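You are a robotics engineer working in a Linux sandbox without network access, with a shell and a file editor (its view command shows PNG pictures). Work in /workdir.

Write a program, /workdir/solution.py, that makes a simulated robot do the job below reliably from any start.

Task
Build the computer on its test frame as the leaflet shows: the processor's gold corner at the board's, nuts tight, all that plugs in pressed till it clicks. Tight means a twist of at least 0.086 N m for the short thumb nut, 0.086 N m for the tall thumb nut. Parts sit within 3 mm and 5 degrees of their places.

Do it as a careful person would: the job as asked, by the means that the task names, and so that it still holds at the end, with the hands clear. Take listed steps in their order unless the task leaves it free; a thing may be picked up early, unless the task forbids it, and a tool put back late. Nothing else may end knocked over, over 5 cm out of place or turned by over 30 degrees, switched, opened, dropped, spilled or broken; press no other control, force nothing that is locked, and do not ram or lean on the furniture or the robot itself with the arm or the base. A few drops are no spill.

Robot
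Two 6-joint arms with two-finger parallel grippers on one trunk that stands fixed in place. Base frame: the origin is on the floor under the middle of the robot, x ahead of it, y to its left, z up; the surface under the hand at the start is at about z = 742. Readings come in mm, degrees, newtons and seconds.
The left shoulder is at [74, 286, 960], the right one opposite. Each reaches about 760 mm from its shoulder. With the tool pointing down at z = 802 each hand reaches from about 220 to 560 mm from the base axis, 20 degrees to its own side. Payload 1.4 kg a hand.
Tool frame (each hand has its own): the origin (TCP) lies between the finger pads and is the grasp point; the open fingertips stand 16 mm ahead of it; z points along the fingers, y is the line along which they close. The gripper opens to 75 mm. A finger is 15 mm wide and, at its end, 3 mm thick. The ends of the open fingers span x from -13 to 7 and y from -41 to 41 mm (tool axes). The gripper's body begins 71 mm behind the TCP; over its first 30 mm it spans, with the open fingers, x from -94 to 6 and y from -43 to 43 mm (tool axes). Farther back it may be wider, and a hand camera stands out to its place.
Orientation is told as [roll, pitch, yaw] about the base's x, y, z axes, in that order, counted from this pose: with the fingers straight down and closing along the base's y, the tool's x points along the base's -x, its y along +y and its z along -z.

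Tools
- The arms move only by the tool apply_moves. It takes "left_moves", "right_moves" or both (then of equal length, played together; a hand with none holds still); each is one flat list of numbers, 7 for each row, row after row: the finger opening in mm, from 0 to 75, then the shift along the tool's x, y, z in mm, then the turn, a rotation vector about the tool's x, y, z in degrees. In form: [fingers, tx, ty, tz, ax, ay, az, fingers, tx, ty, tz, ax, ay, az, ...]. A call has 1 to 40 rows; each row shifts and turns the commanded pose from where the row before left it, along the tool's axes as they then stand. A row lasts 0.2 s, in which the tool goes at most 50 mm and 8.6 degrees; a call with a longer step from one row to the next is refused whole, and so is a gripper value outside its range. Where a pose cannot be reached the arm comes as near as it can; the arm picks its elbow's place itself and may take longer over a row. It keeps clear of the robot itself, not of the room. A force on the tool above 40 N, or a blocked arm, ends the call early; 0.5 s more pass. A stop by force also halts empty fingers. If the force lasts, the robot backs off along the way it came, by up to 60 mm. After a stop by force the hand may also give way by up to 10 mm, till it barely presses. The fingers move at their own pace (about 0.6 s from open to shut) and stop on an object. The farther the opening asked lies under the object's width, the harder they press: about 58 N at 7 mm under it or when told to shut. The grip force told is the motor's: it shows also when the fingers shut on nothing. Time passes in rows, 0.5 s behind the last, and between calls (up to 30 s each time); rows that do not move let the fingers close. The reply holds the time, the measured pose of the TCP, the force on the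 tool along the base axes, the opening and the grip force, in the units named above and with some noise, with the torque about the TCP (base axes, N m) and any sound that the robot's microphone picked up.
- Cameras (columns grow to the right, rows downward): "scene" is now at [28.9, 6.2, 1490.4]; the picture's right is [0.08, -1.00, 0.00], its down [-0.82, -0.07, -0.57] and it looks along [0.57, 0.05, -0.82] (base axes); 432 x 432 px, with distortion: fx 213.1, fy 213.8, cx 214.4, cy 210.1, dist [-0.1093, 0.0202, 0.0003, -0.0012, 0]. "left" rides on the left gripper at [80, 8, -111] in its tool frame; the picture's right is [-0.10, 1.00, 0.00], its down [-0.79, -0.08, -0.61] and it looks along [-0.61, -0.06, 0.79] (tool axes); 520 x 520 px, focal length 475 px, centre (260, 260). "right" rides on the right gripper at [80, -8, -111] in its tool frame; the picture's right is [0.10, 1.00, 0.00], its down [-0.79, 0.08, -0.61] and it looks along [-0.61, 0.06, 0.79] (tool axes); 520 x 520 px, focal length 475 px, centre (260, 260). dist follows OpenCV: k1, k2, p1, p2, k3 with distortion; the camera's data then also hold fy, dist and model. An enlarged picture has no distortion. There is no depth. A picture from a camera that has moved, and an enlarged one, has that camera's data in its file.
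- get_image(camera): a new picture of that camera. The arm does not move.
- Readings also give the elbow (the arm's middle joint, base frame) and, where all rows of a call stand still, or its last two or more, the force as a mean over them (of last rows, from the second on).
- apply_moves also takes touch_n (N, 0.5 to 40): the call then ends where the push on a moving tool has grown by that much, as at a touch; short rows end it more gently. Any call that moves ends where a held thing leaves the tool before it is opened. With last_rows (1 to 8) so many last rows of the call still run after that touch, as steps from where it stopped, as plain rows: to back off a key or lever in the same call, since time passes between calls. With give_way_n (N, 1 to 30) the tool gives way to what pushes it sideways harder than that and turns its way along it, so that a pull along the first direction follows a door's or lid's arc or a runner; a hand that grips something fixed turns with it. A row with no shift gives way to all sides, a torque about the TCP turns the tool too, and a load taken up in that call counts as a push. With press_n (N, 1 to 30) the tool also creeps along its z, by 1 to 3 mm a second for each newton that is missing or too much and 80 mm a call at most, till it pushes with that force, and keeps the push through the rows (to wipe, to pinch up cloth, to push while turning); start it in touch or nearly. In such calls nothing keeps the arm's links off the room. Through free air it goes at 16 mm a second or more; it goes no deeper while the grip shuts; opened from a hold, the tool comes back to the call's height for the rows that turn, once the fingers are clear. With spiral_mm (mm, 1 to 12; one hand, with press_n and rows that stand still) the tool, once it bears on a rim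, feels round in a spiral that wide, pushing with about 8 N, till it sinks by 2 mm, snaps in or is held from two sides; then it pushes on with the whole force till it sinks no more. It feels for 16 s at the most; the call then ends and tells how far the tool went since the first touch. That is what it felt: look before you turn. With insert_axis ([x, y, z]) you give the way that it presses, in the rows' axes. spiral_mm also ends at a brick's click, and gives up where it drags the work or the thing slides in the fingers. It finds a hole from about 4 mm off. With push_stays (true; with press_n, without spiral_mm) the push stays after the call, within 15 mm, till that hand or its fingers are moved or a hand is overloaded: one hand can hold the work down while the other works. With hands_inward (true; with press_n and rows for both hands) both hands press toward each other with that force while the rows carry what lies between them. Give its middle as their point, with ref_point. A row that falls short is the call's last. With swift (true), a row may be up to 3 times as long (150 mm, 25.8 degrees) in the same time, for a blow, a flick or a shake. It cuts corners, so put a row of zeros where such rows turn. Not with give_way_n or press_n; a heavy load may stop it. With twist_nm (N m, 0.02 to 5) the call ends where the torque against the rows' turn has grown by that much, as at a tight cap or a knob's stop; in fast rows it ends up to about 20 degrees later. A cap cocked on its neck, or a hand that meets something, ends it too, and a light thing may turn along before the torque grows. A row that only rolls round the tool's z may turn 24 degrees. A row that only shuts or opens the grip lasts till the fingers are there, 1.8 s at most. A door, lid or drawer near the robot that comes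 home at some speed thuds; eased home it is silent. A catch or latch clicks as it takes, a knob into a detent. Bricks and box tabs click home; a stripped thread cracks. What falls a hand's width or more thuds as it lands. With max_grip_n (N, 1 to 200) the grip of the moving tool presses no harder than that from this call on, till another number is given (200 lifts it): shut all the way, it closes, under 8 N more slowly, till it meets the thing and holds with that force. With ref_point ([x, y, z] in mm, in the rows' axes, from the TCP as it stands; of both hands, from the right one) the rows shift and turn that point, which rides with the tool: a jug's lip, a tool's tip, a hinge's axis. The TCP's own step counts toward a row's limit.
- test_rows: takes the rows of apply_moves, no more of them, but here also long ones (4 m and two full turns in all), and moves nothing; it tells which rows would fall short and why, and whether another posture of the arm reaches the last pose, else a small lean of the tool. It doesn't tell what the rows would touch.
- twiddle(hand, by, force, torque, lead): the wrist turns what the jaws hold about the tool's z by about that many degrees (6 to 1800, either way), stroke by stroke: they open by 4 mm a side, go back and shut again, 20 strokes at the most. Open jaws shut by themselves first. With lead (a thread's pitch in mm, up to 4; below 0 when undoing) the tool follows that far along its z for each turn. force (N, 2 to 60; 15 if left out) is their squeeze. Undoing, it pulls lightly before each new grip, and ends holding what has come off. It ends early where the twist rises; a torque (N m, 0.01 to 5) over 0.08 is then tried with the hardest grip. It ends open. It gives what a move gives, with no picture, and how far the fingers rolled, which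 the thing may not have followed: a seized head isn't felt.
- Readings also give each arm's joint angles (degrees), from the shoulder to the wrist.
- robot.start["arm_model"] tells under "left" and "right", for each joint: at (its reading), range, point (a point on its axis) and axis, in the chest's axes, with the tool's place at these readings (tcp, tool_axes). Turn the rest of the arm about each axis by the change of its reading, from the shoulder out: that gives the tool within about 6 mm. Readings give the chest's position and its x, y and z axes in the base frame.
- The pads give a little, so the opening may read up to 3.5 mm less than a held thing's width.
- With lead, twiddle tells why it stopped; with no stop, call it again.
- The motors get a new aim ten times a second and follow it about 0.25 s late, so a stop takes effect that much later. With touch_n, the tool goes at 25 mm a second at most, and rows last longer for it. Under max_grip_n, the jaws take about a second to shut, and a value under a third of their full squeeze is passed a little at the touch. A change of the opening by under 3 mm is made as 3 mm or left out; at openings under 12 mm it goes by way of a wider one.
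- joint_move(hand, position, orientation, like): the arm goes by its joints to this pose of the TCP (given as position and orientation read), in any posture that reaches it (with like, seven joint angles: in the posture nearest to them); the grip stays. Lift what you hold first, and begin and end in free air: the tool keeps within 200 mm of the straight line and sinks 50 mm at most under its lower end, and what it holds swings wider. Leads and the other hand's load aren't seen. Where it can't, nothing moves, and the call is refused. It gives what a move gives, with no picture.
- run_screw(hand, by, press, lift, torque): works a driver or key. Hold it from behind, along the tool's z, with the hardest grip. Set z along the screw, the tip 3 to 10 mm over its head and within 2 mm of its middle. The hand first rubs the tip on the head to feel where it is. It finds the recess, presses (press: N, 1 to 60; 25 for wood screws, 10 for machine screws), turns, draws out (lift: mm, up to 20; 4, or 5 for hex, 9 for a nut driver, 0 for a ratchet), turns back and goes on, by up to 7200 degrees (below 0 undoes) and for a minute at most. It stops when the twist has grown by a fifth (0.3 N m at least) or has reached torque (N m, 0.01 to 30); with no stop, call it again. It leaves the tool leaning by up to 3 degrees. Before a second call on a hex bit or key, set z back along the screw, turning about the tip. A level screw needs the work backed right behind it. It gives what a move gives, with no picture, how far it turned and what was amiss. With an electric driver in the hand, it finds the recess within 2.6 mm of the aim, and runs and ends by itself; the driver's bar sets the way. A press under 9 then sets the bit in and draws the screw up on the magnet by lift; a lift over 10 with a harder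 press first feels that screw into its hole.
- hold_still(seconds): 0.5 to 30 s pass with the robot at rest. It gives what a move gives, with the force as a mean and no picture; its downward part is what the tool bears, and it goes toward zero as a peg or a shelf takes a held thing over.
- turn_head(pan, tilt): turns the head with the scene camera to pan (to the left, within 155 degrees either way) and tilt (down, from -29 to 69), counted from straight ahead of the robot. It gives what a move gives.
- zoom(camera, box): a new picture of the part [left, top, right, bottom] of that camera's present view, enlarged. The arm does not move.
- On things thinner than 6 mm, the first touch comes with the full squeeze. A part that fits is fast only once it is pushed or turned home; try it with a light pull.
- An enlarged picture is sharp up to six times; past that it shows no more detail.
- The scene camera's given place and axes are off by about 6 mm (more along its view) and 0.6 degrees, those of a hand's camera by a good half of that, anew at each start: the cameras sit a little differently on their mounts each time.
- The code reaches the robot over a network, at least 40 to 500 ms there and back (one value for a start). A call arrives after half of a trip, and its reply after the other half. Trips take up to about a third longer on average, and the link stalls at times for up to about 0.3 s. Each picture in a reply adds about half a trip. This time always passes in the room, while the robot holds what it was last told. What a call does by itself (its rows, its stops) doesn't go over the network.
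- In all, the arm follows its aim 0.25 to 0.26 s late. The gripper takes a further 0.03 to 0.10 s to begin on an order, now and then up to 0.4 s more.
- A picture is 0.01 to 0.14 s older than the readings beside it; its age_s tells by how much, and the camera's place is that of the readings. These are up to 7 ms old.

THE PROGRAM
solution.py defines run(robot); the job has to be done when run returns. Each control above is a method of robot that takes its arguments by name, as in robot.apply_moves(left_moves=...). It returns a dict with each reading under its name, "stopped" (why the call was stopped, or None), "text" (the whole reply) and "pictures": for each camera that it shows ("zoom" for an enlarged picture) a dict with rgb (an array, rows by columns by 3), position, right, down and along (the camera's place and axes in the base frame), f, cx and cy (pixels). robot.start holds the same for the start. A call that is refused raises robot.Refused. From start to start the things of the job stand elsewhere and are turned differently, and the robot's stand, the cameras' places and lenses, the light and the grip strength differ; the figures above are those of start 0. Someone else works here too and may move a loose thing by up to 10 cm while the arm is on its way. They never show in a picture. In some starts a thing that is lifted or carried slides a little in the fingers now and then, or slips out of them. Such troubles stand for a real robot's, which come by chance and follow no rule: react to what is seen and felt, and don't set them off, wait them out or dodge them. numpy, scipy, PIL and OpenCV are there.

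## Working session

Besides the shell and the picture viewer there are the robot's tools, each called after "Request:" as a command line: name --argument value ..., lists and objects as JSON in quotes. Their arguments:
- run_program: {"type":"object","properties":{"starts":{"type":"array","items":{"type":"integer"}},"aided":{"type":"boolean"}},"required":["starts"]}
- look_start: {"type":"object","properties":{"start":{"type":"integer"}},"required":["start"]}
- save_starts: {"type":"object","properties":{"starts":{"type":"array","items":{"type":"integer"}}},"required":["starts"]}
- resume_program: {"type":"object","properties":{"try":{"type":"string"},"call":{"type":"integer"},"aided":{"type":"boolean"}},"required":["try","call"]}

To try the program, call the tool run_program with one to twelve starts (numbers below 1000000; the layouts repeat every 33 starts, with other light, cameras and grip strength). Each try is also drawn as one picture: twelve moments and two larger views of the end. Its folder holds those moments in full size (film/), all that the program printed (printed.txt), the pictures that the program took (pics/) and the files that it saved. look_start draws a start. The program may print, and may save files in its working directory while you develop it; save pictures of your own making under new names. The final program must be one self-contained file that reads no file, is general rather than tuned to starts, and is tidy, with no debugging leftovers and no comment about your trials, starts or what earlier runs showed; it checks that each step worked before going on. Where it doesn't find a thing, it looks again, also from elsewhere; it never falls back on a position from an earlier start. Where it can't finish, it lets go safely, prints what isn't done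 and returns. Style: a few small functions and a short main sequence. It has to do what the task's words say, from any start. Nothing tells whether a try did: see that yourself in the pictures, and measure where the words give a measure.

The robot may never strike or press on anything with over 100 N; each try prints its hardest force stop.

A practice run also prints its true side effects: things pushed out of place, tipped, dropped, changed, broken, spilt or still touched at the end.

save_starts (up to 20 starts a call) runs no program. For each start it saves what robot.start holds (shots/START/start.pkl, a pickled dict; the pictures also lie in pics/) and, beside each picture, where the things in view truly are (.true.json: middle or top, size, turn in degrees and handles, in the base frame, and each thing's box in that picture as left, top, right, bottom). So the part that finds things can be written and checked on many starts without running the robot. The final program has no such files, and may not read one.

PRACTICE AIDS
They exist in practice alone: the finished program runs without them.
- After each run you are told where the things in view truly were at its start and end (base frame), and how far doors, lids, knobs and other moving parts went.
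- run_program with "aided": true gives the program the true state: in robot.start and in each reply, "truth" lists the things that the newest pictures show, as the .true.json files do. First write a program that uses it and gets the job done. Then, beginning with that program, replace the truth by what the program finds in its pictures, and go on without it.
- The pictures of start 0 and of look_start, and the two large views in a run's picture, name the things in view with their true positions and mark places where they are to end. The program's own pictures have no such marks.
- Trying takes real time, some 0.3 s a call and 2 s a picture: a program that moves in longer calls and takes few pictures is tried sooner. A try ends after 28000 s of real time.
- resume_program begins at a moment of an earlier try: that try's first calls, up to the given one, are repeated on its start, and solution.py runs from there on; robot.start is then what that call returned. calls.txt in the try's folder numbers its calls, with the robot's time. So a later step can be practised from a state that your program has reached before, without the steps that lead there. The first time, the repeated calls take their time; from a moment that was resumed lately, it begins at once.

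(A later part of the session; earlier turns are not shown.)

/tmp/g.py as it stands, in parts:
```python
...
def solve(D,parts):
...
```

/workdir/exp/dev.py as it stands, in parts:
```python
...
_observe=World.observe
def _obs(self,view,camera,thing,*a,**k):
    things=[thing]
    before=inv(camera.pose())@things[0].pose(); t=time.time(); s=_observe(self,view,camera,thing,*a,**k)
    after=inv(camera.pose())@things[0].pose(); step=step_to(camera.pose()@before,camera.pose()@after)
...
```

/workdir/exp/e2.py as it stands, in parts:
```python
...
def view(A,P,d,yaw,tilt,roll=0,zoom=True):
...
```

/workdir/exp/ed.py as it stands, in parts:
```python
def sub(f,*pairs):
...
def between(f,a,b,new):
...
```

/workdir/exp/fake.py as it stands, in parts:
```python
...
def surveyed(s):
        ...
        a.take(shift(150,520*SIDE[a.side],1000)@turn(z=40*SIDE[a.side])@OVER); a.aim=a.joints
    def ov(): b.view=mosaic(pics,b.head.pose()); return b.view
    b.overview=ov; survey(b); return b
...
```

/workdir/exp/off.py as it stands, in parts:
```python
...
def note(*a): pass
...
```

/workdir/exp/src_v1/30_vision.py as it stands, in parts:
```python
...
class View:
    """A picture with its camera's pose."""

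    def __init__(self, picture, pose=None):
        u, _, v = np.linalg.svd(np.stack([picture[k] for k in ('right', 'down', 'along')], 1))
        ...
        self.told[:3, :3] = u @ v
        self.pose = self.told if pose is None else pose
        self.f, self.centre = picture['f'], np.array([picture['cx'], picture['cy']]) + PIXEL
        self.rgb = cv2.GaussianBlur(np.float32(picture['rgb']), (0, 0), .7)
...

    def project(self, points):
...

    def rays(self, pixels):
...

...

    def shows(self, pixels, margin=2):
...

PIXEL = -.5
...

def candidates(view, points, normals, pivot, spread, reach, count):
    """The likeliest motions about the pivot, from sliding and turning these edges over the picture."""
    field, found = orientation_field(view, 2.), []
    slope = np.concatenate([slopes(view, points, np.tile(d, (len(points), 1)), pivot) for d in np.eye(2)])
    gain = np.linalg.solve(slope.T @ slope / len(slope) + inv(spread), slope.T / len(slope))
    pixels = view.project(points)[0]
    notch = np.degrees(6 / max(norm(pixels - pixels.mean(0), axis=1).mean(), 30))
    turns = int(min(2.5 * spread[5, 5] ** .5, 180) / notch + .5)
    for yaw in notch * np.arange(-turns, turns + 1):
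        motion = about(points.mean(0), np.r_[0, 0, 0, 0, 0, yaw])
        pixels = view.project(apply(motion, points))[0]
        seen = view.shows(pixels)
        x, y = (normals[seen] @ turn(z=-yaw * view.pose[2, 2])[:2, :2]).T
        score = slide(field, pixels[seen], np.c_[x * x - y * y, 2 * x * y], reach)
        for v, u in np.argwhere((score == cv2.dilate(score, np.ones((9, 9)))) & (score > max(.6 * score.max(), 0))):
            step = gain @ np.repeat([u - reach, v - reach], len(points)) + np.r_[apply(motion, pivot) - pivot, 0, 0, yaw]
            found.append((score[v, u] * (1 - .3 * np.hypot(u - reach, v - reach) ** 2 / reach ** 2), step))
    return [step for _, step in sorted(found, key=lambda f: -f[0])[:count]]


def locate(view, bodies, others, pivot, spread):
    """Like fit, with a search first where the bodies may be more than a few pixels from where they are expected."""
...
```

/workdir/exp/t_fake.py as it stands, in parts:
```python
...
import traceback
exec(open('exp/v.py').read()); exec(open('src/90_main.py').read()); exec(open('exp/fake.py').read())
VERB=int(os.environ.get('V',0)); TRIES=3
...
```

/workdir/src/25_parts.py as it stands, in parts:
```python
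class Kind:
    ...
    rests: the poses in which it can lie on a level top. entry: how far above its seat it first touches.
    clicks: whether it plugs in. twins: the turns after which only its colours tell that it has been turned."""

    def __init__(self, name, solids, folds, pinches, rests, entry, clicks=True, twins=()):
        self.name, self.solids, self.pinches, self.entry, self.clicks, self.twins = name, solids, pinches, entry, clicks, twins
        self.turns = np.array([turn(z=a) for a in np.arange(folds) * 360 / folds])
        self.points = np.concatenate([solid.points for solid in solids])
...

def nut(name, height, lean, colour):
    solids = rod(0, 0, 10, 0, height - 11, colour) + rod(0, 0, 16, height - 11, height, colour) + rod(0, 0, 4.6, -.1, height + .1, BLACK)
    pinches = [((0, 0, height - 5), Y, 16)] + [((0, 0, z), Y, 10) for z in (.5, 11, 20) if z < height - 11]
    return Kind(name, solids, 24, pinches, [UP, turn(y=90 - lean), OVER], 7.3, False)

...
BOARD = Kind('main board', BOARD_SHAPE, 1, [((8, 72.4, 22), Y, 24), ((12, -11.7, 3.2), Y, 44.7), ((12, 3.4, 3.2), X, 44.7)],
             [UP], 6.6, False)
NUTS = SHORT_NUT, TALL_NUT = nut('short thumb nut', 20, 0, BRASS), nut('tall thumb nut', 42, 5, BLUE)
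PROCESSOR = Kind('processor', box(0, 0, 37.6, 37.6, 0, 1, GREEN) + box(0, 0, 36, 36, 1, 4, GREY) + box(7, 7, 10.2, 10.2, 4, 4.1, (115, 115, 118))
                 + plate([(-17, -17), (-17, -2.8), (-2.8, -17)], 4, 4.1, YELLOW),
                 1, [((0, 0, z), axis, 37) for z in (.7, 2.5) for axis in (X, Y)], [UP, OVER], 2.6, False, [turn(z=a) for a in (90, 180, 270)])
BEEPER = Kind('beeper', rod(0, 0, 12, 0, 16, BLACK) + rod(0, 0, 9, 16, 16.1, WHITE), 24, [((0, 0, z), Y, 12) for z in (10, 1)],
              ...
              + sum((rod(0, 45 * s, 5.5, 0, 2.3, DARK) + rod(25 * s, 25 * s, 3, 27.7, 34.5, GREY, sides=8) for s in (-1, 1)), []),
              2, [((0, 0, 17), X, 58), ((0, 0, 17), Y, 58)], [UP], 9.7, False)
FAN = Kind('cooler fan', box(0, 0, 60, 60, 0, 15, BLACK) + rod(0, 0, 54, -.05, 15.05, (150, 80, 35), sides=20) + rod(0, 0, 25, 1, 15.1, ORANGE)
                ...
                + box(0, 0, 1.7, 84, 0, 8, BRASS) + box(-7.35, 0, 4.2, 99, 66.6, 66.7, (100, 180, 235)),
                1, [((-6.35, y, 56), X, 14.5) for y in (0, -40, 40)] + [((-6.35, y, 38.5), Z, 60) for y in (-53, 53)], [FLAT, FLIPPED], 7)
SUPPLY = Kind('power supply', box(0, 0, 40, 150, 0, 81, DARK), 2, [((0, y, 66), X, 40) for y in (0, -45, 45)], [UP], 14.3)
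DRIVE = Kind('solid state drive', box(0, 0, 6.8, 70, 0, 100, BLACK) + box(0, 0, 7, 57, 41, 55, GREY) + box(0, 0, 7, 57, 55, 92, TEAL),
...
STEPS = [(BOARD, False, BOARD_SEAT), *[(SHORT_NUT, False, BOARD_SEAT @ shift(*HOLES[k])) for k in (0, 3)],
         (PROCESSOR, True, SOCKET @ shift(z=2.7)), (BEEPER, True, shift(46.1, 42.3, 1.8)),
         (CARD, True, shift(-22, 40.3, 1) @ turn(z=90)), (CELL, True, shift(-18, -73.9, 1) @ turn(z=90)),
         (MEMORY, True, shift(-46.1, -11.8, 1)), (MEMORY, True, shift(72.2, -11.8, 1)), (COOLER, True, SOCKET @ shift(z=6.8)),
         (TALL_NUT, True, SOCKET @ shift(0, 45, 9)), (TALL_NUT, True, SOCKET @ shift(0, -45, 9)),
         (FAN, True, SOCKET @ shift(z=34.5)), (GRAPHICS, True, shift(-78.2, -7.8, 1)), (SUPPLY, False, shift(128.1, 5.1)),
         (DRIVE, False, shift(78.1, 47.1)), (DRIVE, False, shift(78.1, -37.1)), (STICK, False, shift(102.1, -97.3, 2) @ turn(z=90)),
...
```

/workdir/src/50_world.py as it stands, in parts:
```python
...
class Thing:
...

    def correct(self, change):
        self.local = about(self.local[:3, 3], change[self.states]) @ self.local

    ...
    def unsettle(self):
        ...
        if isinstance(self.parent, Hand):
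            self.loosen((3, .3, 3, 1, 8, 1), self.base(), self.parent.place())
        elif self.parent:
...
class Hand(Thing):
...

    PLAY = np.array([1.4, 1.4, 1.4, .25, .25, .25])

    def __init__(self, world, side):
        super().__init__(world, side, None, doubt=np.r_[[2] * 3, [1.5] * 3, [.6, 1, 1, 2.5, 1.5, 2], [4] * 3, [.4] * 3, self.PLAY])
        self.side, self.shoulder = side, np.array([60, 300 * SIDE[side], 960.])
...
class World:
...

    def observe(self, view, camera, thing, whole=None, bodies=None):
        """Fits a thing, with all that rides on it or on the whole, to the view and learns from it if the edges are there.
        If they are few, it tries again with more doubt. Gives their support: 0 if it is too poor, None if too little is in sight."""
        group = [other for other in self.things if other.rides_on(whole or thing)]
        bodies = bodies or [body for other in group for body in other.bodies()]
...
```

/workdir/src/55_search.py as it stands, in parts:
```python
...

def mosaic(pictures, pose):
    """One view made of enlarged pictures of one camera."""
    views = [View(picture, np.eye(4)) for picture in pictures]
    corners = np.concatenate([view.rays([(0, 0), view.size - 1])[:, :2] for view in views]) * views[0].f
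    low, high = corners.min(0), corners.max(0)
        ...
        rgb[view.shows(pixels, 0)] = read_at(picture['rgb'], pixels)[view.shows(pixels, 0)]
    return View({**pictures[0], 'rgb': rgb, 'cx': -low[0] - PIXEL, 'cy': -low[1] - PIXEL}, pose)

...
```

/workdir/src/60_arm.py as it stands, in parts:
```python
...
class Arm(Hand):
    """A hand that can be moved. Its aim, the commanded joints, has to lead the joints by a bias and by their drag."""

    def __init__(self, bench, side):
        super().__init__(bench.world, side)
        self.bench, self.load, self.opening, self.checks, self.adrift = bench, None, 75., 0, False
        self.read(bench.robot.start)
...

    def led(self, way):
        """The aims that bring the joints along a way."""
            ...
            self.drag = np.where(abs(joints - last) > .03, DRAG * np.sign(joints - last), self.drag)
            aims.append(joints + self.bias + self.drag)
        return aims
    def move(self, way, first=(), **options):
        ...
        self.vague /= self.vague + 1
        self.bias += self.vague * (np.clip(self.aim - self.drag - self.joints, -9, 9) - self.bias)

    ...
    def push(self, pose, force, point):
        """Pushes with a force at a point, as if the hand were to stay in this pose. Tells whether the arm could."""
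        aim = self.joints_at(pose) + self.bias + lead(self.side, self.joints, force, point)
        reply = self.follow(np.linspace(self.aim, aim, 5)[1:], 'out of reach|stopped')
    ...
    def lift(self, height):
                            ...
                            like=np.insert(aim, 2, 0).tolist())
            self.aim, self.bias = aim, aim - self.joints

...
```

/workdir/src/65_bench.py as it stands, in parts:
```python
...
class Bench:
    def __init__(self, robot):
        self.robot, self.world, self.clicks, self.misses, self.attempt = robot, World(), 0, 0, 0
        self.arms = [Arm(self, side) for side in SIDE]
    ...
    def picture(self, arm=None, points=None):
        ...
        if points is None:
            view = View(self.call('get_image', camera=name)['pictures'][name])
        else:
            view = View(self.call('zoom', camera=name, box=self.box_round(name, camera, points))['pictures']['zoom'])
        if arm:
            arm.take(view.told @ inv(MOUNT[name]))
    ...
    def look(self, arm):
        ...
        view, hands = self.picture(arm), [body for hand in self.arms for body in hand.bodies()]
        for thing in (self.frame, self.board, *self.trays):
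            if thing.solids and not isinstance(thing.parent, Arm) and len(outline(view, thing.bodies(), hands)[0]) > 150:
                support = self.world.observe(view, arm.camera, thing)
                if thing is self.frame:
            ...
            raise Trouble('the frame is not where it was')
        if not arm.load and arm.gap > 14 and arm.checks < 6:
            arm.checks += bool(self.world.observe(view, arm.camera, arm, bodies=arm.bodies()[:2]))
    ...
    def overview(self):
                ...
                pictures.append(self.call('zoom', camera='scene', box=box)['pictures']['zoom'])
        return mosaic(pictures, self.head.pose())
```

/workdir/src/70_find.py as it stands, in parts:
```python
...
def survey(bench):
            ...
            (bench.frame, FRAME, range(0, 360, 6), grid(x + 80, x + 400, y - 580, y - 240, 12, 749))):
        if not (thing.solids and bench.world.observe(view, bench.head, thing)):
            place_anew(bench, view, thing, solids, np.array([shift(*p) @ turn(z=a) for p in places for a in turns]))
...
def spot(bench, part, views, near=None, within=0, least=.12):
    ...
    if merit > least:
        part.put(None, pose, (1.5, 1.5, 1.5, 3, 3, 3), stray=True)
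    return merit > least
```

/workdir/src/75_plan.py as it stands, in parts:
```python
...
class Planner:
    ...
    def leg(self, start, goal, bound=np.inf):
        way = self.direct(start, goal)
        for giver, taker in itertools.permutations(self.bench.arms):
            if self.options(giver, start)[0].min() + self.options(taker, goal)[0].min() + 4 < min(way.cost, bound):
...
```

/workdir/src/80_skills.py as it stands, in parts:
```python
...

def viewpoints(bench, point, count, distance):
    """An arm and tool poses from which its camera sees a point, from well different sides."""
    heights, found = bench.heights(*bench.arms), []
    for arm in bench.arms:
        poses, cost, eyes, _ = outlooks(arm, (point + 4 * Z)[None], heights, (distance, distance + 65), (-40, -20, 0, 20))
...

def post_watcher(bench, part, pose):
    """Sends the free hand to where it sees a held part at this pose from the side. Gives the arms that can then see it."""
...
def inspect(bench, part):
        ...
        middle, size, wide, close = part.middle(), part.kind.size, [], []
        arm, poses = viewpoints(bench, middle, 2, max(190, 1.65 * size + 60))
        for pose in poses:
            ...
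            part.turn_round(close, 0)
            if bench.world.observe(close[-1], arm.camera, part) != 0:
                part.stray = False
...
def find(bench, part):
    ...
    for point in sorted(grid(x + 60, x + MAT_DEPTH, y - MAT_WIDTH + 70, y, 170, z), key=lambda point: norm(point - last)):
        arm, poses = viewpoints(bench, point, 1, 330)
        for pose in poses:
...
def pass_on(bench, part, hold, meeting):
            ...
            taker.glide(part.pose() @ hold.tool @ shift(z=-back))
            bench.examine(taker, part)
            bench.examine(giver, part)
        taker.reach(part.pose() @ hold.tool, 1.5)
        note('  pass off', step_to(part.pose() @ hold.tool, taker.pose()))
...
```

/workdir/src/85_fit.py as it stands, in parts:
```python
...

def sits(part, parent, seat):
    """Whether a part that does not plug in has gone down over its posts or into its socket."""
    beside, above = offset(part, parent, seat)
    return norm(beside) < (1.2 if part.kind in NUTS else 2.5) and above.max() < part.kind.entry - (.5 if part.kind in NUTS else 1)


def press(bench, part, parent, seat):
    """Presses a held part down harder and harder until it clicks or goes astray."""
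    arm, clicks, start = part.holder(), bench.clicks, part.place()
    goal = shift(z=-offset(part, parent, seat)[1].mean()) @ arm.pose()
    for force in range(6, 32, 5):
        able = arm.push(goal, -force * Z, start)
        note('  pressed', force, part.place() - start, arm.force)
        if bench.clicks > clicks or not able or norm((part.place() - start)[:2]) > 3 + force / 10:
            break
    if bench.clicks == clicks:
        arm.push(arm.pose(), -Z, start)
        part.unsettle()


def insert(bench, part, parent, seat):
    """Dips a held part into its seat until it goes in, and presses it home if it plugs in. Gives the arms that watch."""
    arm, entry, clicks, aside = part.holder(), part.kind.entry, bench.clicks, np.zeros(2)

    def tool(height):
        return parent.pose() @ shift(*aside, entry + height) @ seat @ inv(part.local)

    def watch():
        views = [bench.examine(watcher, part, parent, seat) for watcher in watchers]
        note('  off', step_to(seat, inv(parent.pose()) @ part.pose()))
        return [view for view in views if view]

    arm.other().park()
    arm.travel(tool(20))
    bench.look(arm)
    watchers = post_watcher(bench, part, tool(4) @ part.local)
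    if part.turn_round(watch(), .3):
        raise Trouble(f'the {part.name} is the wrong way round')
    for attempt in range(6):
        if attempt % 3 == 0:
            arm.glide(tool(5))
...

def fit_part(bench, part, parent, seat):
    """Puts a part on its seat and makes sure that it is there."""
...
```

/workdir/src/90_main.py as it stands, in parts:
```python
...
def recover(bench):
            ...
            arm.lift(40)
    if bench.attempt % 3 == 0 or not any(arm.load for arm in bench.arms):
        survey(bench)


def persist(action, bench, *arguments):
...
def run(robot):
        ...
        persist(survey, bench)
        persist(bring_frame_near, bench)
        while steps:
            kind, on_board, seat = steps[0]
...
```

```bash
cd /workdir; cp -r src exp/src_v2; cat > /tmp/e1.py <<'E'
exec(open('/workdir/exp/ed.py').read())
# kinds: weights, seats
sub('25_parts.py',
"""    clicks: whether it plugs in. twins: the turns after which only its colours tell that it has been turned.\"\"\"

    def __init__(self, name, solids, folds, pinches, rests, entry, clicks=True, twins=()):
        self.name, self.solids, self.pinches, self.entry, self.clicks, self.twins = name, solids, pinches, entry, clicks, twins
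""",
"""    clicks: whether it plugs in. twins: the turns after which only its colours tell that it has been turned. weight: in N.\"\"\"

    def __init__(self, name, solids, folds, pinches, rests, entry, clicks=True, twins=(), weight=0.):
        self.name, self.solids, self.pinches, self.entry = name, solids, pinches, entry
        self.clicks, self.twins, self.weight = clicks, twins, weight
""",
"def nut(name, height, lean, colour):","def nut(name, height, lean, entry, colour):",
"[UP, turn(y=90 - lean), OVER], 7.3, False)","[UP, turn(y=90 - lean), OVER], entry, False)",
"nut('short thumb nut', 20, 0, BRASS), nut('tall thumb nut', 42, 5, BLUE)","nut('short thumb nut', 20, 0, 7.1, BRASS), nut('tall thumb nut', 42, 5, 6.4, BLUE)",
"[UP], 6.6, False)","[UP], 6.6, False, weight=3.7)",
"[((0, 0, z), axis, 37) for z in (.7, 2.5) for axis in (X, Y)], [UP, OVER], 2.6,","[((0, 0, z), axis, 37) for z in (1.6, 2.4) for axis in (X, Y)], [UP, OVER], 2.4,",
"[UP], 9.7, False)","[UP], 8.5, False)",
"[FLAT, FLIPPED], 7)","[FLAT, FLIPPED], 7, weight=1.5)",
"[UP], 14.3)","[UP], 14.3, False, weight=5.8)",
"SOCKET @ shift(z=2.7)","SOCKET @ shift(z=3.4)","SOCKET @ shift(z=6.8)","SOCKET @ shift(z=8)",
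"shift(0, 45, 9)","shift(0, 45, 10.2)","shift(0, -45, 9)","shift(0, -45, 10.2)","SOCKET @ shift(z=34.5)","SOCKET @ shift(z=35.5)")
# vision
between('30_vision.py','def candidates','def locate','''def candidates(view, points, normals, pivot, spread, reach, count):
    """The likeliest motions about the pivot, from sliding these edges over the picture and turning them as is most in doubt."""
    field, found = orientation_field(view, 2.), []
    slope = np.array([slopes(view, points, np.tile(d, (len(points), 1)), pivot) for d in np.eye(2)])
    slope, warp = np.concatenate(slope), np.concatenate(slope - slope.mean(1, keepdims=True))
    gain = np.linalg.solve(slope.T @ slope / len(slope) + inv(spread), slope.T / len(slope))
    root = np.linalg.cholesky(spread)
    _, sizes, modes = np.linalg.svd(warp @ root / len(points) ** .5, full_matrices=False)
    notch, turns = root @ modes[0] * 6 / sizes[0], min(int(sizes[0] / 2.4 + .5), 12)
    for start in notch * np.arange(-turns, turns + 1)[:, None]:
        pixels = view.project(apply(about(pivot, start), points))[0]
        seen = view.shows(pixels)
        x, y = (normals[seen] @ turn(z=-start[3:] @ view.pose[:3, 2])[:2, :2]).T
        score = slide(field, pixels[seen], np.c_[x * x - y * y, 2 * x * y], reach)
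        for v, u in np.argwhere((score == cv2.dilate(score, np.ones((9, 9)))) & (score > max(.6 * score.max(), 0))):
            step = start + gain @ np.repeat([u - reach, v - reach], len(points))
            found.append((score[v, u] * (1 - .3 * np.hypot(u - reach, v - reach) ** 2 / reach ** 2), step))
    return [step for _, step in sorted(found, key=lambda f: -f[0])[:count]]


''')
sub('30_vision.py','''    """A picture with its camera's pose."""

    def __init__(self, picture, pose=None):''','''    """A picture with its camera, that camera's pose and the pose that the robot tells for it."""

    def __init__(self, picture, camera):''',
"        self.pose = self.told if pose is None else pose\n","        self.camera, self.pose = camera, camera.pose()\n")
sub('55_search.py','def mosaic(pictures, pose):','def mosaic(pictures, camera):',
"views = [View(picture, np.eye(4)) for picture in pictures]\n    corners = np.concatenate([view.rays([(0, 0), view.size - 1])[:, :2] for view in views]) * views[0].f",
"views = [View(picture, camera) for picture in pictures]\n    corners = np.concatenate([([(0, 0), view.size - 1] - view.centre) / view.f for view in views]) * views[0].f",
"-low[1] - PIXEL}, pose)","-low[1] - PIXEL}, camera)")
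sub('50_world.py','def observe(self, view, camera, thing, whole=None, bodies=None):','def observe(self, view, thing, whole=None, bodies=None):',
"        group = [other for other in self.things if other.rides_on(whole or thing)]","        camera, group = view.camera, [other for other in self.things if other.rides_on(whole or thing)]",
"(3, .3, 3, 1, 8, 1)","(3, .3, 3, 1, 12, 1)",
"""    PLAY = np.array([1.4, 1.4, 1.4, .25, .25, .25])
""","""    PLAY = np.array([1.4, 1.4, 1.4, .25, .25, .25])
    DOUBT = np.r_[[2] * 3, [1.5] * 3, [.6, 1, 1, 2.5, 1.5, 2], [4] * 3, [.4] * 3, PLAY]
""",
"doubt=np.r_[[2] * 3, [1.5] * 3, [.6, 1, 1, 2.5, 1.5, 2], [4] * 3, [.4] * 3, self.PLAY])","doubt=self.DOUBT)",
"""    def correct(self, change):
        self.errors +=""","""    def forget(self):
        \"\"\"Forgets what has been learnt of the errors.\"\"\"
        self.world.doubt[self.states] = self.world.doubt[:, self.states] = self.errors[:] = 0
        self.world.doubt[self.states, self.states] = np.diag(self.DOUBT ** 2)
        self.local = self.pose_at(self.joints)

    def correct(self, change):
        self.errors +=""")
# arm
sub('60_arm.py','has to lead the joints by a bias and by their drag.','has to lead the joints by a bias, by their drag and for its load.',
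"self.bench, self.load, self.opening, self.checks, self.adrift = bench, None, 75., 0, False","self.bench, self.load, self.opening, self.checks, self.misses, self.adrift = bench, None, 75., 0, 0, False",
"""    def led(self, way):""","""    def holding(self, joints):
        \"\"\"The aim that holds the arm, with its load, at these joints.\"\"\"
        if not self.load:
            return joints + self.bias
        middle = apply(chain(self.side, joints)[0] @ self.load.local, self.load.kind.middle)
        return joints + self.bias + lead(self.side, joints, self.load.kind.weight * Z, middle)

    def led(self, way):""",
"aims.append(joints + self.bias + self.drag)","aims.append(self.holding(joints) + self.drag)",
"self.bias += self.vague * (np.clip(self.aim - self.drag - self.joints, -9, 9) - self.bias)","self.bias = (self.bias + self.vague * (self.aim - self.drag - self.holding(self.joints))).clip(-9, 9)",
"aim = self.joints_at(pose) + self.bias + lead(","aim = self.holding(self.joints_at(pose)) + lead(",
"self.aim, self.bias = aim, aim - self.joints","self.aim, self.bias = aim, self.bias + aim - self.holding(self.joints)")
# bench
sub('65_bench.py',"self.robot, self.world, self.clicks, self.misses, self.attempt = robot, World(), 0, 0, 0","self.robot, self.world, self.clicks, self.attempt = robot, World(), 0, 0",
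"View(self.call('get_image', camera=name)['pictures'][name])","View(self.call('get_image', camera=name)['pictures'][name], camera)",
"['pictures']['zoom'])\n        if arm:","['pictures']['zoom'], camera)\n        if arm:",
"mosaic(pictures, self.head.pose())","mosaic(pictures, self.head)",
"self.world.observe(view, arm.camera, ","self.world.observe(view, ")
between('65_bench.py',"        for thing in (self.frame, self.board, *self.trays):","        if not arm.load and arm.gap > 14",
"""        found = [self.world.observe(view, thing) for thing in (self.frame, self.board, *self.trays) if thing.solids
                 and not isinstance(thing.parent, Arm) and len(outline(view, thing.bodies(), hands)[0]) > 150]
        arm.misses = 0 if any(found) else arm.misses + (0 in found)
        if arm.misses == 2:
            raise Trouble(f'the {arm.side} hand has lost its bearings')
""")
sub('70_find.py',"bench.world.observe(view, bench.head, thing)","bench.world.observe(view, thing)",
"        part.put(None, pose, (1.5, 1.5, 1.5, 3, 3, 3), stray=True)\n","        part.put(views[-1].camera, inv(views[-1].pose) @ pose, (1.5, 1.5, 1.5, 3, 3, 3), stray=True)\n        part.hand_to(None)\n")
sub('80_skills.py',"bench.world.observe(close[-1], arm.camera, part)","bench.world.observe(close[-1], part)")
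E
python /tmp/e1.py; sed -i 's/def _obs(self,view,camera,thing,\*a,\*\*k):/def _obs(self,view,thing,*a,**k):\n    camera=view.camera/; s/_observe(self,view,camera,thing,/_observe(self,view,thing,/' exp/dev.py; sed -n 36,60p exp/v.py | cut -c1-220; cat exp/t_survey.py exp/t_spot.py | cut -c1-220
```

```text
    def __init__(s,points,colour): s.points=np.array(points,float); s.colour=colour
    def moved(s,pose): return Light(apply(pose,s.points),s.colour)
def light(build,*a):
    global Solid
    keep,Solid=Solid,Light
    try: return build(*a)
    finally: Solid=keep
def adjust(build,P,sig,views,bodies_of,group_of,group_pose,group_sig,reaches=(6,4,3,3),others_of=lambda v:[],spacing=5):
    """build(P)->dict name->solids; bodies_of(v)->[(name,pose)] in the group frame; v.pose = group_pose[g] @ v.base"""
    names=[k for k in P if sig(k)>0]; P0=dict(P); P=dict(P); G=sorted(set(map(group_of,views))); n=len(names); tot={g:np.zeros(6) for g in G}
    for reach in reaches:
        M=build(P); pts={k:np.concatenate([s.points for s in m]) for k,m in M.items()}
        D={k:np.zeros(p.shape+(n,)) for k,p in pts.items()}; E={}
        for j,nm in enumerate(names):
            for k,m in light(build,{**P,nm:P[nm]+.01}).items(): D[k][...,j]=(np.concatenate([s.points for s in m])-pts[k])/.01
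        for k,m in M.items(): E[k]=np.concatenate([s.edges+o for s,o in zip(m,np.cumsum([0]+[len(s.points) for s in m]))])
        data=[]
        for v in views:
            g=group_of(v); v.pose=group_pose[g]@v.base; bl=bodies_of(v)
            for bi,(k,pose) in enumerate(bl):
                p,nr,col,kn=outline(v,[(M[k],pose)],[(M[a],b) for j,(a,b) in enumerate(bl) if j!=bi]+others_of(v),spacing)
                if len(p)<3: continue
                l=apply(inv(pose),p); A,B=pts[k][E[k][:,0]],pts[k][E[k][:,1]]; d=B-A
                t=(((l[:,None]-A)*d).sum(2)/(d*d).sum(1)).clip(0,1); e=norm(A+t[...,None]*d-l[:,None],axis=2).argmin(1); t=t[np.arange(len(e)),e][:,None,None]
                dp=(1-t)*D[k][E[k][e,0]]+t*D[k][E[k][e,1]]
exec(open('exp/v.py').read()); exec(open('exp/fake.py').read())
_seek=seek
def seek(*a,**k):
    t=time.time(); r=_seek(*a,**k); LOG.append((r[0],r[1],time.time()-t)); return r
for s in map(int,sys.argv[1:]):
    LOG=[]; b=surveyed(s); L=pickle.load(open(f'/workdir/exp/lay{s}.pkl','rb')); ims=[]
    txt=['%.2f d%.0f/%.1f'%(LOG[k][0],norm(step_to(P,t.pose())[:3]),norm(step_to(P,t.pose())[3:])) for k,(t,P) in enumerate(zip((*b.trays,b.frame),(*L['trays'],L['frame'])))]
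    for p,(m,P,t) in zip(b.parts[12:],LOG[3:]):
        old=[apply(Q,q.kind.middle) for q,Q in zip(b.parts,L['parts']) if q.kind is p.kind and Q is not None]
        txt.append('%s %.2f d%.0f t%.0f'%(p.name[:4],m,min([norm(o-apply(P,p.kind.middle)) for o in old]+[999]),tilt_of(P)))
        ims.append(draw(b.view,[(p.kind.solids,P)],flip=False,crop=(b.view.project(apply(P,p.kind.middle))[0],int(p.kind.size*1.3+35)),size=150,spacing=5))
    print(s,' | '.join(txt),'%.0fs'%sum(l[2] for l in LOG),flush=True); cv2.imwrite('/tmp/s%d.png'%s,np.hstack(ims))
    pickle.dump(dict(table=b.table.local,frame=b.frame.local,trays=[t.local for t in b.trays],parts=[p.pose() if p.solids else None for p in b.parts]),open(f'/workdir/exp/new{s}.pkl','wb'))
exec(open('/workdir/exp/off.py').read())
if os.environ.get('X'): exec(os.environ['X'])
CASES=pickle.load(open('/workdir/exp/cases.pkl','rb'))
_seek=seek
def seek(*a,**k):
    global FOUND
    FOUND=_seek(*a,**k); return FOUND
KINDS={k.name:k for k,_,_ in STEPS}
def setup(o):
    class Fake: start=globals()['start'](0)
    b=Bench(Fake()); used=[]; kind=KINDS[o['kind']]; views=[]
    for c,cam in zip(o['calls'],o['cams']): v=viewat(o['run'],c); v.pose=cam; views.append(v)
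    A=np.zeros((3,3)); r=np.zeros(3)
    for v in views:
        d=unit(v.rays(v.size/2)); M=np.eye(3)-np.outer(d,d); A+=M; r+=M@v.pose[:3,3]
    near=np.linalg.solve(A,r)
    if kind.size>100 and o['truth']:
        t=min(o['truth'],key=lambda t:norm(near-t['centre'])); near=np.array(t['centre'])+[4,-3,0] if norm(near-t['centre'])<70 else near
    for n,P in o['poses']:
        t=next(t for t in b.world.things if t.name==n and t not in used); used.append(t); t.parent=None; t.local=P@(shift(6.6) if n=='graphics card' else UP); t.solids=SHAPES[n]
    part=min((p for p in b.parts if p.kind is kind),key=lambda p:norm(p.middle()-near) if p.solids else 40); part.solids=None
    return b,part,views,near
ims=[]
for n,o in enumerate(CASES):
    if str(n) not in sys.argv[1:]: continue
    b,part,views,near=setup(o); hands=iter(o['hands']); _E=Evidence
    class Evidence(_E):
        def __init__(s,view,scene): _E.__init__(s,view,[x for x in scene if x[0] is not PALM and x[0] not in FINGERS]+[x for P,g in next(hands) for x in gripper(P,g)])
    FOUND=[]; t=time.time(); ok=spot(b,part,views,near,22+part.kind.size/6); Evidence=_E
    P=FOUND[0][1]; tw=[round(sum(v)/(len(v)+20),2) for v in [sum((favour(w,b.world.bodies([part]),part.kind.solids,P,P@t) for w in views),[]) for t in part.kind.twins]]; m=apply(P,part.kind.middle); tr=min(o['truth'] or 
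    rival=next((f for f in FOUND if norm(apply(f[1],part.kind.middle)-m)>4 or f[1][:3,2]@P[:3,2]<.95),(0,0,0,0,0))
    print(n,part.name[:6],'%.0fs'%(time.time()-t),'m%.2f c%.2f e%.2f s%.2f | %.2f c%.2f e%.2f s%.2f'%(FOUND[0][0],*FOUND[0][2:],rival[0],*rival[2:]),'err',(m-tr['centre']).round(0),'tilt %.0f/%d'%(tilt_of(P),tr['tilt']),
    for v in views: ims.append(draw(v,[(part.kind.solids,P)],size=200,spacing=8)); cv2.putText(ims[-1],str(n),(2,14),0,.5,(0,255,255),2)
sheet(ims,8,os.environ.get('O','/tmp/m.png'))
```

```bash
cd /workdir; cat >> exp/v.py <<'E'
_View=View
class _Cam:
    def __init__(s,p): s.p=p
    def pose(s): return s.p
class View(_View):
    def __init__(s,picture,camera=None):
        _View.__init__(s,picture,camera if hasattr(camera,'pose') else _Cam(camera))
        if s.pose is None: s.pose=s.told
E
cat > exp/ms.py <<'E'
import re,sys,json,glob,collections
for r in sys.argv[1:]:
    looks=collections.OrderedDict()
    for l in open(f'runs/{r}/trace.txt'):
        m=re.search(r'~ (\d+) (frame|main board|left tray|right tray) (\S+)',l)
        if m and int(m[1]): looks.setdefault(int(m[1]),[]).append(m[3])
    calls={int(l.split()[0].rstrip('.:')):l for l in open(f'runs/{r}/calls.txt') if l.split() and l.split()[0].rstrip('.:').isdigit()}
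    out={'left':'','right':''}
    for c,v in looks.items():
        if 'get_image' in calls.get(c,''):
            side='left' if 'left' in calls[c] else 'right'
            out[side]+='.' if any(x not in('0.0','None') for x in v) else ('X(%d)'%c if '0.0' in v else '?')
    print(r,out)
E
head -3 runs/022_start1/calls.txt | cut -c1-200; python exp/ms.py 022_start1 022_start5 021_start4 | cut -c1-700
```

```text
1 1.2 s turn_head
2 1.6 s get_image
3 7.4 s apply_moves
022_start1 {'left': '', 'right': '...........................................................................................................................'}
022_start5 {'left': '', 'right': '.....................................................................................................................................................'}
021_start4 {'left': '', 'right': '................................X(370)...................................................................................................................................................................'}
```

```bash
cd /workdir; cat > /tmp/e2.py <<'E'
exec(open('/workdir/exp/ed.py').read())
sub('80_skills.py','''def viewpoints(bench, point, count, distance):
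    """An arm and tool poses from which its camera sees a point, from well different sides."""
    heights, found = bench.heights(*bench.arms), []
    for arm in bench.arms:''','''def viewpoints(bench, arms, point, count, distance):
    """One of the arms and tool poses from which its camera sees a point, from well different sides."""
    heights, found = bench.heights(*bench.arms), []
    for arm in arms:''',
"viewpoints(bench, middle, 2,","viewpoints(bench, bench.arms, middle, 2,","viewpoints(bench, point, 1, 330)","viewpoints(bench, bench.arms, point, 1, 330)",
'''def post_watcher(''','''def calibrate(bench, arms):
    """Has each of these hands look at the frame and at its tray, to learn anew where it truly is."""
    for arm in arms:
        arm.other().park()
        arm.forget()
        arm.misses, tray = 0, bench.trays[bench.arms.index(arm)]
        for thing, count in ((bench.frame, 2), (tray, 1)):
            for pose in viewpoints(bench, [arm], apply(thing.pose(), thing.solids[0].points.mean(0)), count, 380)[1]:
                look_from(arm, pose)


def post_watcher(''',
'''            bench.examine(taker, part)
            bench.examine(giver, part)
''','''            if not any([bench.examine(taker, part), bench.examine(giver, part)]) and back == 45:
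                raise Trouble(f'the {part.name} is not seen in the hand')
''')
sub('75_plan.py',"        for giver, taker in itertools.permutations(self.bench.arms):","        for giver, taker in itertools.permutations(self.bench.arms if self.kind.weight < 3 else ()):")
between('85_fit.py','def sits','def fit_part','''def sits(part, parent, seat):
    """Whether a part that does not plug in has gone down over its posts or into its socket; a nut, as far as its thread."""
    beside, above = offset(part, parent, seat)
    if part.kind in NUTS:
        return norm(beside) < 1.2 and above.max() < part.kind.entry - .5
    return norm(beside) < 2.5 and above.max() < min(part.kind.entry - 1, 3)


def press(bench, part, parent, seat):
    """Presses a held part down; one that plugs in, harder and harder until it clicks or goes astray."""
    arm, clicks, start = part.holder(), bench.clicks, part.place()
    goal = shift(z=-offset(part, parent, seat)[1].mean()) @ arm.pose()
    for force in range(6, 32, 5) if part.kind.clicks else [5]:
        able = arm.push(goal, -force * Z, start)
        note('  pressed', force, part.place() - start, arm.force)
        if bench.clicks > clicks or not able or norm((part.place() - start)[:2]) > 3 + force / 10:
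            break
    if part.kind.clicks and bench.clicks == clicks:
        arm.push(arm.pose(), -Z, start)
        part.unsettle()


def insert(bench, part, parent, seat):
    """Dips a held part into its seat until it goes in, and presses it home. Gives the arms that watch."""
    arm, entry, clicks, aside = part.holder(), part.kind.entry, bench.clicks, np.zeros(2)

    def tool(height):
        return parent.pose() @ shift(*aside, entry + height) @ seat @ inv(part.local)

    def watch():
        if bench.clicks == clicks:
            for watcher in watchers:
                bench.examine(watcher, part, parent, seat)
        note('  off', step_to(seat, inv(parent.pose()) @ part.pose()))

    def home():
        return bench.clicks > clicks if part.kind.clicks else sits(part, parent, seat)

    arm.other().park()
    arm.travel(tool(20))
    bench.look(arm)
    watchers = post_watcher(bench, part, tool(4) @ part.local)
    watch()
    for attempt in range(6):
        if attempt % 3 == 0:
            arm.glide(tool(5))
            watch()
            arm.reach(tool(3), 2.5)
        arm.land([tool(3), tool(3), tool(-1.5)], 3, part.place())
        note('  pecked', step_to(seat, inv(parent.pose()) @ part.pose()), aside)
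        part.loosen((.2, .1, .3, .2, .7, .2), arm.pose(), arm.place())
        parent.loosen((.2, .2, 0, 0, 0, .05))
        watch()
        beside, above = offset(part, parent, seat)
        if not home() and part.kind not in NUTS and norm(beside) < 2.5 and above.mean() < entry + (.7 if norm(beside) < 1.3 else -1.5):
            press(bench, part, parent, seat)
            watch()
        if home():
            return watchers
        aside = (aside - .6 * beside + apply(turn(z=137.5 * (attempt + 6 * bench.attempt)), (.3 + .1 * attempt) * X)[:2]).clip(-2.5, 2.5)
    raise Trouble(f'the {part.name} did not go into its seat')


''')
sub('90_main.py','''    if bench.attempt % 3 == 0 or not any(arm.load for arm in bench.arms):
        survey(bench)
''','''    if bench.attempt % 3 == 0 or not any(arm.load for arm in bench.arms):
        survey(bench)
    calibrate(bench, [arm for arm in bench.arms if not arm.load and (arm.misses or bench.attempt % 3 == 0)])
''','''        persist(bring_frame_near, bench)
''','''        persist(calibrate, bench, bench.arms)
        persist(bring_frame_near, bench)
''')
E
python /tmp/e2.py; sed -i "s/first=0$/first=0; persist(calibrate,bench,bench.arms)/" exp/r3.py; grep -n calibrate exp/r3.py; cat exp/off.py; sed -n 1,5p exp/te.py | cut -c1-200
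```

```text
6:            bench=Bench(robot); bench.face_table(); persist(survey,bench); save_state(bench,'s'); first=0; persist(calibrate,bench,bench.arms)
# offline bench from a saved state, with views of a run
exec(open('/workdir/exp/v.py').read())
def note(*a): pass
def bench_at(run,tag):
    st=pickle.load(open(f'/workdir/runs/{run}/state_{tag}.pkl','rb'))
    class Fake: start=globals()['start'](0)
    bench=Bench(Fake()); th=bench.world.things; bench.lenses=st['lenses']; bench.world.doubt=st['doubt'].copy()
    for t,d in zip(th,st['things']):
        for k,v in d.items():
            if k=='has': t.solids=(t.kind.solids if isinstance(t,Part) else SHAPES[t.name]) if v else None
            else: setattr(t,k,th[v[1]] if isinstance(v,tuple) and v[0]=='T' else v)
    return bench
def camera_at(run,call):
    C=[int(l.split()[0]) for l in open(f'/workdir/runs/{run}/calls.txt') if l.split()[-1] in('zoom','get_image')]
    F=sorted(glob.glob(f'/workdir/runs/{run}/pics/*.png'),key=lambda f:int(os.path.basename(f).split('_')[0]))
    return F[C.index(call)-len(C)]
def view_in(bench,run,call,gap=75):
    v=viewat(run,call); arm=min(bench.arms,key=lambda a:min(1e3*(not np.isfinite(strain(joints_for(a.side,v.told@inv(MOUNT[a.side]))))),1e3)+(a.side!=side_of(run,call)))
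    arm=bench.arms[side_of(run,call)=='right']; arm.take(v.told@inv(MOUNT[arm.side])); arm.gap=gap; v.pose=arm.camera.pose(); v.arm=arm; return v
def side_of(run,call):
    v=viewat(run,call); best=None
    for l in open(f'/workdir/runs/{run}/trace.txt'):
        w=l.split()
        if len(w)>5 and w[2]=='.' and int(w[0])<call:
            import re
            for s,p in re.findall(r' ([lr]) n\d+ p\[(.*?)\]',l): 
                best=best or {}; best[s]=np.array(p.split(),float)
    return {'l':'left','r':'right'}[min(best,key=lambda s:norm(best[s]-(v.told@inv(MOUNT['left']))[:3,3]))]
# te.py run name from to : error of the estimate (est - truth) of a part's middle, less the board's
exec(open('/workdir/exp/v.py').read())
S=seen(sys.argv[1]); K={k.name:k for k,_,_ in STEPS}; out={}
def err(e,name):
    tn={'coin cell':'clock cell'}.get(name,name); ts=[t for c,t in S['truth'].get(tn,[]) if c==e['call']]
```

```bash
cd /workdir; grep -n "^def seen" -A22 exp/v.py | cut -c1-200 | head -30; cat > exp/t_cand.py <<'E'
exec(open('/workdir/exp/v.py').read())
K={k.name:k for k,_,_ in STEPS}
S=seen('022_start5')['seen']
for call in (817,820,821,823,826,827):
    e=next(e for e in S if e['call']==call and e['name']=='tall thumb nut')
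    v=viewat('022_start5',call); v.pose=e['camera']; P=e['pose']; H=e['hands'][0][0]
    others=[b for p,g in e['hands'] for b in gripper(p,g)]+[(SHAPES[n],p) for n,p in e['poses'] if n in SHAPES and norm(p-P)>1]
    A=lever(H[:3,3],P[:3,3])@both(H)*np.array((3,.3,3,1,12,1)); spread=A@A.T+np.diag([1,1,1,.3,.3,.3])**2
    t=time.time(); m,i,s=locate(v,[(K[e['name']].solids,P)],others,P[:3,3],spread); print(call,m,s.mean(),len(s),time.time()-t)
E
python exp/t_cand.py
```

```text
98:def seen(run): return pickle.load(open(f'/workdir/runs/{run}/seen.pkl','rb'))
99-SHAPES={k.name:k.solids for k,_,_ in STEPS}|{'table':TABLE,'frame':FRAME,'left tray':LEFT_TRAY,'right tray':RIGHT_TRAY,'chest':CHEST}
100-def viewat(run,call):
101-    C=[int(l.split()[0]) for l in open(f'/workdir/runs/{run}/calls.txt') if l.split()[-1] in('zoom','get_image')]
102-    F=sorted(glob.glob(f'/workdir/runs/{run}/pics/*.png'),key=lambda f:int(os.path.basename(f).split('_')[0]))
103-    call=max(c for c in C if c<=call); f=F[C.index(call)-len(C)]; j=json.load(open(f[:-4]+'.json')); j=j.get('camera',j) if isinstance(j.get('camera'),dict) else j
104-    rgb=cv2.imread(f)[...,::-1]; v=View({**j,'rgb':rgb}); v.raw=rgb; return v
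105-def shot(run,call,names=None,size=520,crop=None,marks=True):
106-    call=max(int(l.split()[0]) for l in open(f"/workdir/runs/{run}/calls.txt") if l.split()[-1] in("zoom","get_image") and int(l.split()[0])<=call); v=viewat(run,call); e=[e for e in seen(run)['se
107-    if not e or not marks: return draw(v,[],size=size,crop=crop)
108-    e=e[-1]; v.pose=e['camera']; hands=[b for P,g in e['hands'] for b in gripper(P,g)]
109-    B=[(SHAPES[n],P) for n,P in e['poses'] if n not in('table','chest') and (names is None or n in names)]; O=[(SHAPES[n],P) for n,P in e['poses'] if names is not None and n not in names]
110-    im=draw(v,B+(hands if names is None else []),O+(hands if names is not None else []),size=size,crop=crop,spacing=6); cv2.putText(im,str(call),(4,16),0,.55,(0,255,255),2); return im
111-_View=View
112-class _Cam:
113-    def __init__(s,p): s.p=p
114-    def pose(s): return s.p
115-class View(_View):
116-    def __init__(s,picture,camera=None):
117-        _View.__init__(s,picture,camera if hasattr(camera,'pose') else _Cam(camera))
118-        if s.pose is None: s.pose=s.told
817 [-0.03 -1.03  0.31 14.35 -2.71  1.73] 0.48031328058324735 187 0.10039925575256348
820 [-0.52  1.32  0.53 15.51 -2.36  1.59] 0.40497598215067104 219 0.16148710250854492
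821 [-0.01 -0.87  0.56 14.48 -2.83  1.61] 0.4799243971224992 187 0.09658408164978027
823 [-1.02  0.76  0.83 15.45 -2.32  1.58] 0.4584157657126619 261 0.1635127067565918
826 [-0.88  1.15  0.64 15.49 -2.32  1.57] 0.43825914725899473 265 0.15216064453125
827 [-0.15 -1.86 -0.97 13.78 -2.47  1.73] 0.5194124850758269 187 0.09632682800292969
```

```bash
cd /workdir; export OMP_NUM_THREADS=1 OPENBLAS_NUM_THREADS=1; (python exp/t_survey.py 0 1 2 3 4 5 > /tmp/a.txt 2>&1 & python exp/t_survey.py 6 7 8 9 10 11 > /tmp/b.txt 2>&1; wait); cat /tmp/a.txt /tmp/b.txt | cut -c1-330
```

```text
Traceback (most recent call last):
  File "/workdir/exp/t_survey.py", line 6, in <module>
    LOG=[]; b=surveyed(s); L=pickle.load(open(f'/workdir/exp/lay{s}.pkl','rb')); ims=[]
              ~~~~~~~~^^^
  File "<string>", line 19, in surveyed
  File "/workdir/src/70_find.py", line 18, in survey
    place_anew(bench, view, thing, solids, np.array([shift(*p) @ turn(z=a) for p in places for a in turns]))
    ~~~~~~~~~~^^^^^^^^^^^^^^^^^^^^^^^^^^^^^^^^^^^^^^^^^^^^^^^^^^^^^^^^^^^^^^^^^^^^^^^^^^^^^^^^^^^^^^^^^^^^^^
  File "/workdir/src/70_find.py", line 36, in place_anew
    bench.world.observe(view, thing)
    ~~~~~~~~~~~~~~~~~~~^^^^^^^^^^^^^
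  File "/workdir/src/50_world.py", line 183, in observe
    levers, spread = self.spread(thing, camera, thing.place())
                     ~~~~~~~~~~~^^^^^^^^^^^^^^^^^^^^^^^^^^^^^^
  File "/workdir/src/50_world.py", line 157, in spread
    levers = thing.levers(pivot) - other.levers(pivot)
                                   ^^^^^^^^^^^^
AttributeError: '_Cam' object has no attribute 'levers'
Traceback (most recent call last):
  File "/workdir/exp/t_survey.py", line 6, in <module>
    LOG=[]; b=surveyed(s); L=pickle.load(open(f'/workdir/exp/lay{s}.pkl','rb')); ims=[]
              ~~~~~~~~^^^
  File "<string>", line 19, in surveyed
  File "/workdir/src/70_find.py", line 18, in survey
    place_anew(bench, view, thing, solids, np.array([shift(*p) @ turn(z=a) for p in places for a in turns]))
    ~~~~~~~~~~^^^^^^^^^^^^^^^^^^^^^^^^^^^^^^^^^^^^^^^^^^^^^^^^^^^^^^^^^^^^^^^^^^^^^^^^^^^^^^^^^^^^^^^^^^^^^^
  File "/workdir/src/70_find.py", line 36, in place_anew
    bench.world.observe(view, thing)
    ~~~~~~~~~~~~~~~~~~~^^^^^^^^^^^^^
  File "/workdir/src/50_world.py", line 183, in observe
    levers, spread = self.spread(thing, camera, thing.place())
                     ~~~~~~~~~~~^^^^^^^^^^^^^^^^^^^^^^^^^^^^^^
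  File "/workdir/src/50_world.py", line 157, in spread
    levers = thing.levers(pivot) - other.levers(pivot)
                                   ^^^^^^^^^^^^
AttributeError: '_Cam' object has no attribute 'levers'
```

```bash
cd /workdir; sed -i 's/b.view=mosaic(pics,b.head.pose())/b.view=mosaic(pics,b.head)/' exp/fake.py; export OMP_NUM_THREADS=1 OPENBLAS_NUM_THREADS=1; (python exp/t_survey.py 0 1 2 3 4 5 > /tmp/a.txt 2>&1 & python exp/t_survey.py 6 7 8 9 10 11 > /tmp/b.txt 2>&1; wait); cat /tmp/a.txt /tmp/b.txt | cut -c1-330
```

```text
0 0.31 d0/0.0 | 0.38 d0/0.0 | 0.43 d0/0.0 | powe 1.07 d0 t0 | cool 0.63 d0 t1 | finn 0.44 d2 t1 | tall 0.57 d3 t86 | tall 0.40 d1 t92 | shor 0.64 d1 t178 | shor 0.46 d4 t88 | beep 0.49 d5 t89 10s
1 0.34 d0/0.0 | 0.37 d0/0.0 | 0.48 d0/0.0 | powe 1.10 d3 t1 | cool 0.41 d3 t0 | finn 0.30 d3 t1 | tall 0.55 d2 t86 | tall 0.37 d4 t75 | shor 0.46 d5 t90 | shor 0.27 d0 t92 | beep 0.63 d4 t83 11s
2 0.34 d0/0.0 | 0.42 d0/0.0 | 0.40 d0/0.0 | powe 1.10 d0 t1 | cool 0.31 d2 t2 | finn 0.35 d3 t1 | tall 0.51 d4 t88 | tall 0.70 d3 t0 | shor 0.37 d1 t89 | shor 0.17 d368 t18 | beep 0.69 d464 t86 12s
3 0.46 d0/0.0 | 0.37 d0/0.0 | 0.44 d0/0.0 | powe 1.17 d1 t0 | cool 0.52 d1 t1 | finn 0.31 d2 t0 | tall 0.57 d1 t83 | tall 0.61 d2 t84 | shor 0.55 d6 t89 | shor 0.47 d1 t90 | beep 0.85 d0 t87 13s
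4 0.30 d0/0.0 | 0.29 d0/0.0 | 0.40 d0/0.0 | powe 1.11 d0 t0 | cool 0.46 d3 t1 | finn 0.35 d1 t0 | tall 0.70 d5 t0 | tall 0.45 d7 t84 | shor 0.41 d0 t91 | shor 0.36 d1 t82 | beep 0.75 d3 t159 14s
5 0.50 d0/0.0 | 0.37 d0/0.0 | 0.37 d0/0.0 | powe 1.10 d0 t0 | cool 0.44 d0 t1 | finn 0.33 d3 t1 | tall 0.73 d0 t85 | tall 0.43 d11 t85 | shor 0.53 d0 t90 | shor 0.54 d2 t90 | beep 0.67 d1 t88 13s
6 0.39 d0/0.0 | 0.38 d0/0.0 | 0.57 d0/0.0 | powe 1.01 d0 t0 | cool 0.52 d1 t0 | finn 0.42 d1 t7 | tall 0.55 d3 t85 | tall 0.35 d6 t88 | shor 0.72 d3 t92 | shor 0.65 d4 t91 | beep 0.81 d1 t87 11s
7 0.41 d0/0.0 | 0.45 d0/0.0 | 0.41 d0/0.0 | powe 1.07 d3 t0 | cool 0.39 d0 t2 | finn 0.29 d2 t0 | tall 0.51 d11 t85 | tall 0.40 d0 t76 | shor 0.52 d5 t87 | shor 0.48 d6 t89 | beep 0.59 d7 t96 11s
8 0.30 d0/0.0 | 0.40 d0/0.0 | 0.50 d0/0.0 | powe 1.16 d0 t0 | cool 0.36 d6 t14 | finn 0.30 d1 t3 | tall 0.66 d2 t85 | tall 0.63 d1 t84 | shor 0.63 d1 t90 | shor 0.52 d1 t91 | beep 0.70 d1 t87 13s
9 0.26 d0/0.0 | 0.40 d0/0.0 | 0.44 d0/0.0 | powe 1.14 d1 t0 | cool 0.55 d0 t1 | finn 0.32 d1 t12 | tall 0.53 d3 t85 | tall 0.26 d5 t89 | shor 0.40 d3 t91 | shor 0.27 d2 t91 | beep 0.79 d1 t164 13s
10 0.39 d0/0.0 | 0.36 d0/0.0 | 0.42 d0/0.0 | powe 1.01 d1 t0 | cool 0.40 d5 t0 | finn 0.41 d1 t0 | tall 0.56 d2 t82 | tall 0.41 d3 t94 | shor 0.37 d4 t92 | shor 0.12 d6 t91 | beep 0.65 d3 t87 12s
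11 0.36 d0/0.0 | 0.36 d0/0.0 | 0.48 d0/0.0 | powe 1.12 d0 t0 | cool 0.55 d6 t0 | finn 0.36 d0 t1 | tall 0.51 d4 t84 | tall 0.42 d0 t83 | shor 0.55 d3 t90 | shor 0.47 d1 t91 | beep 0.58 d1 t92 12s
```

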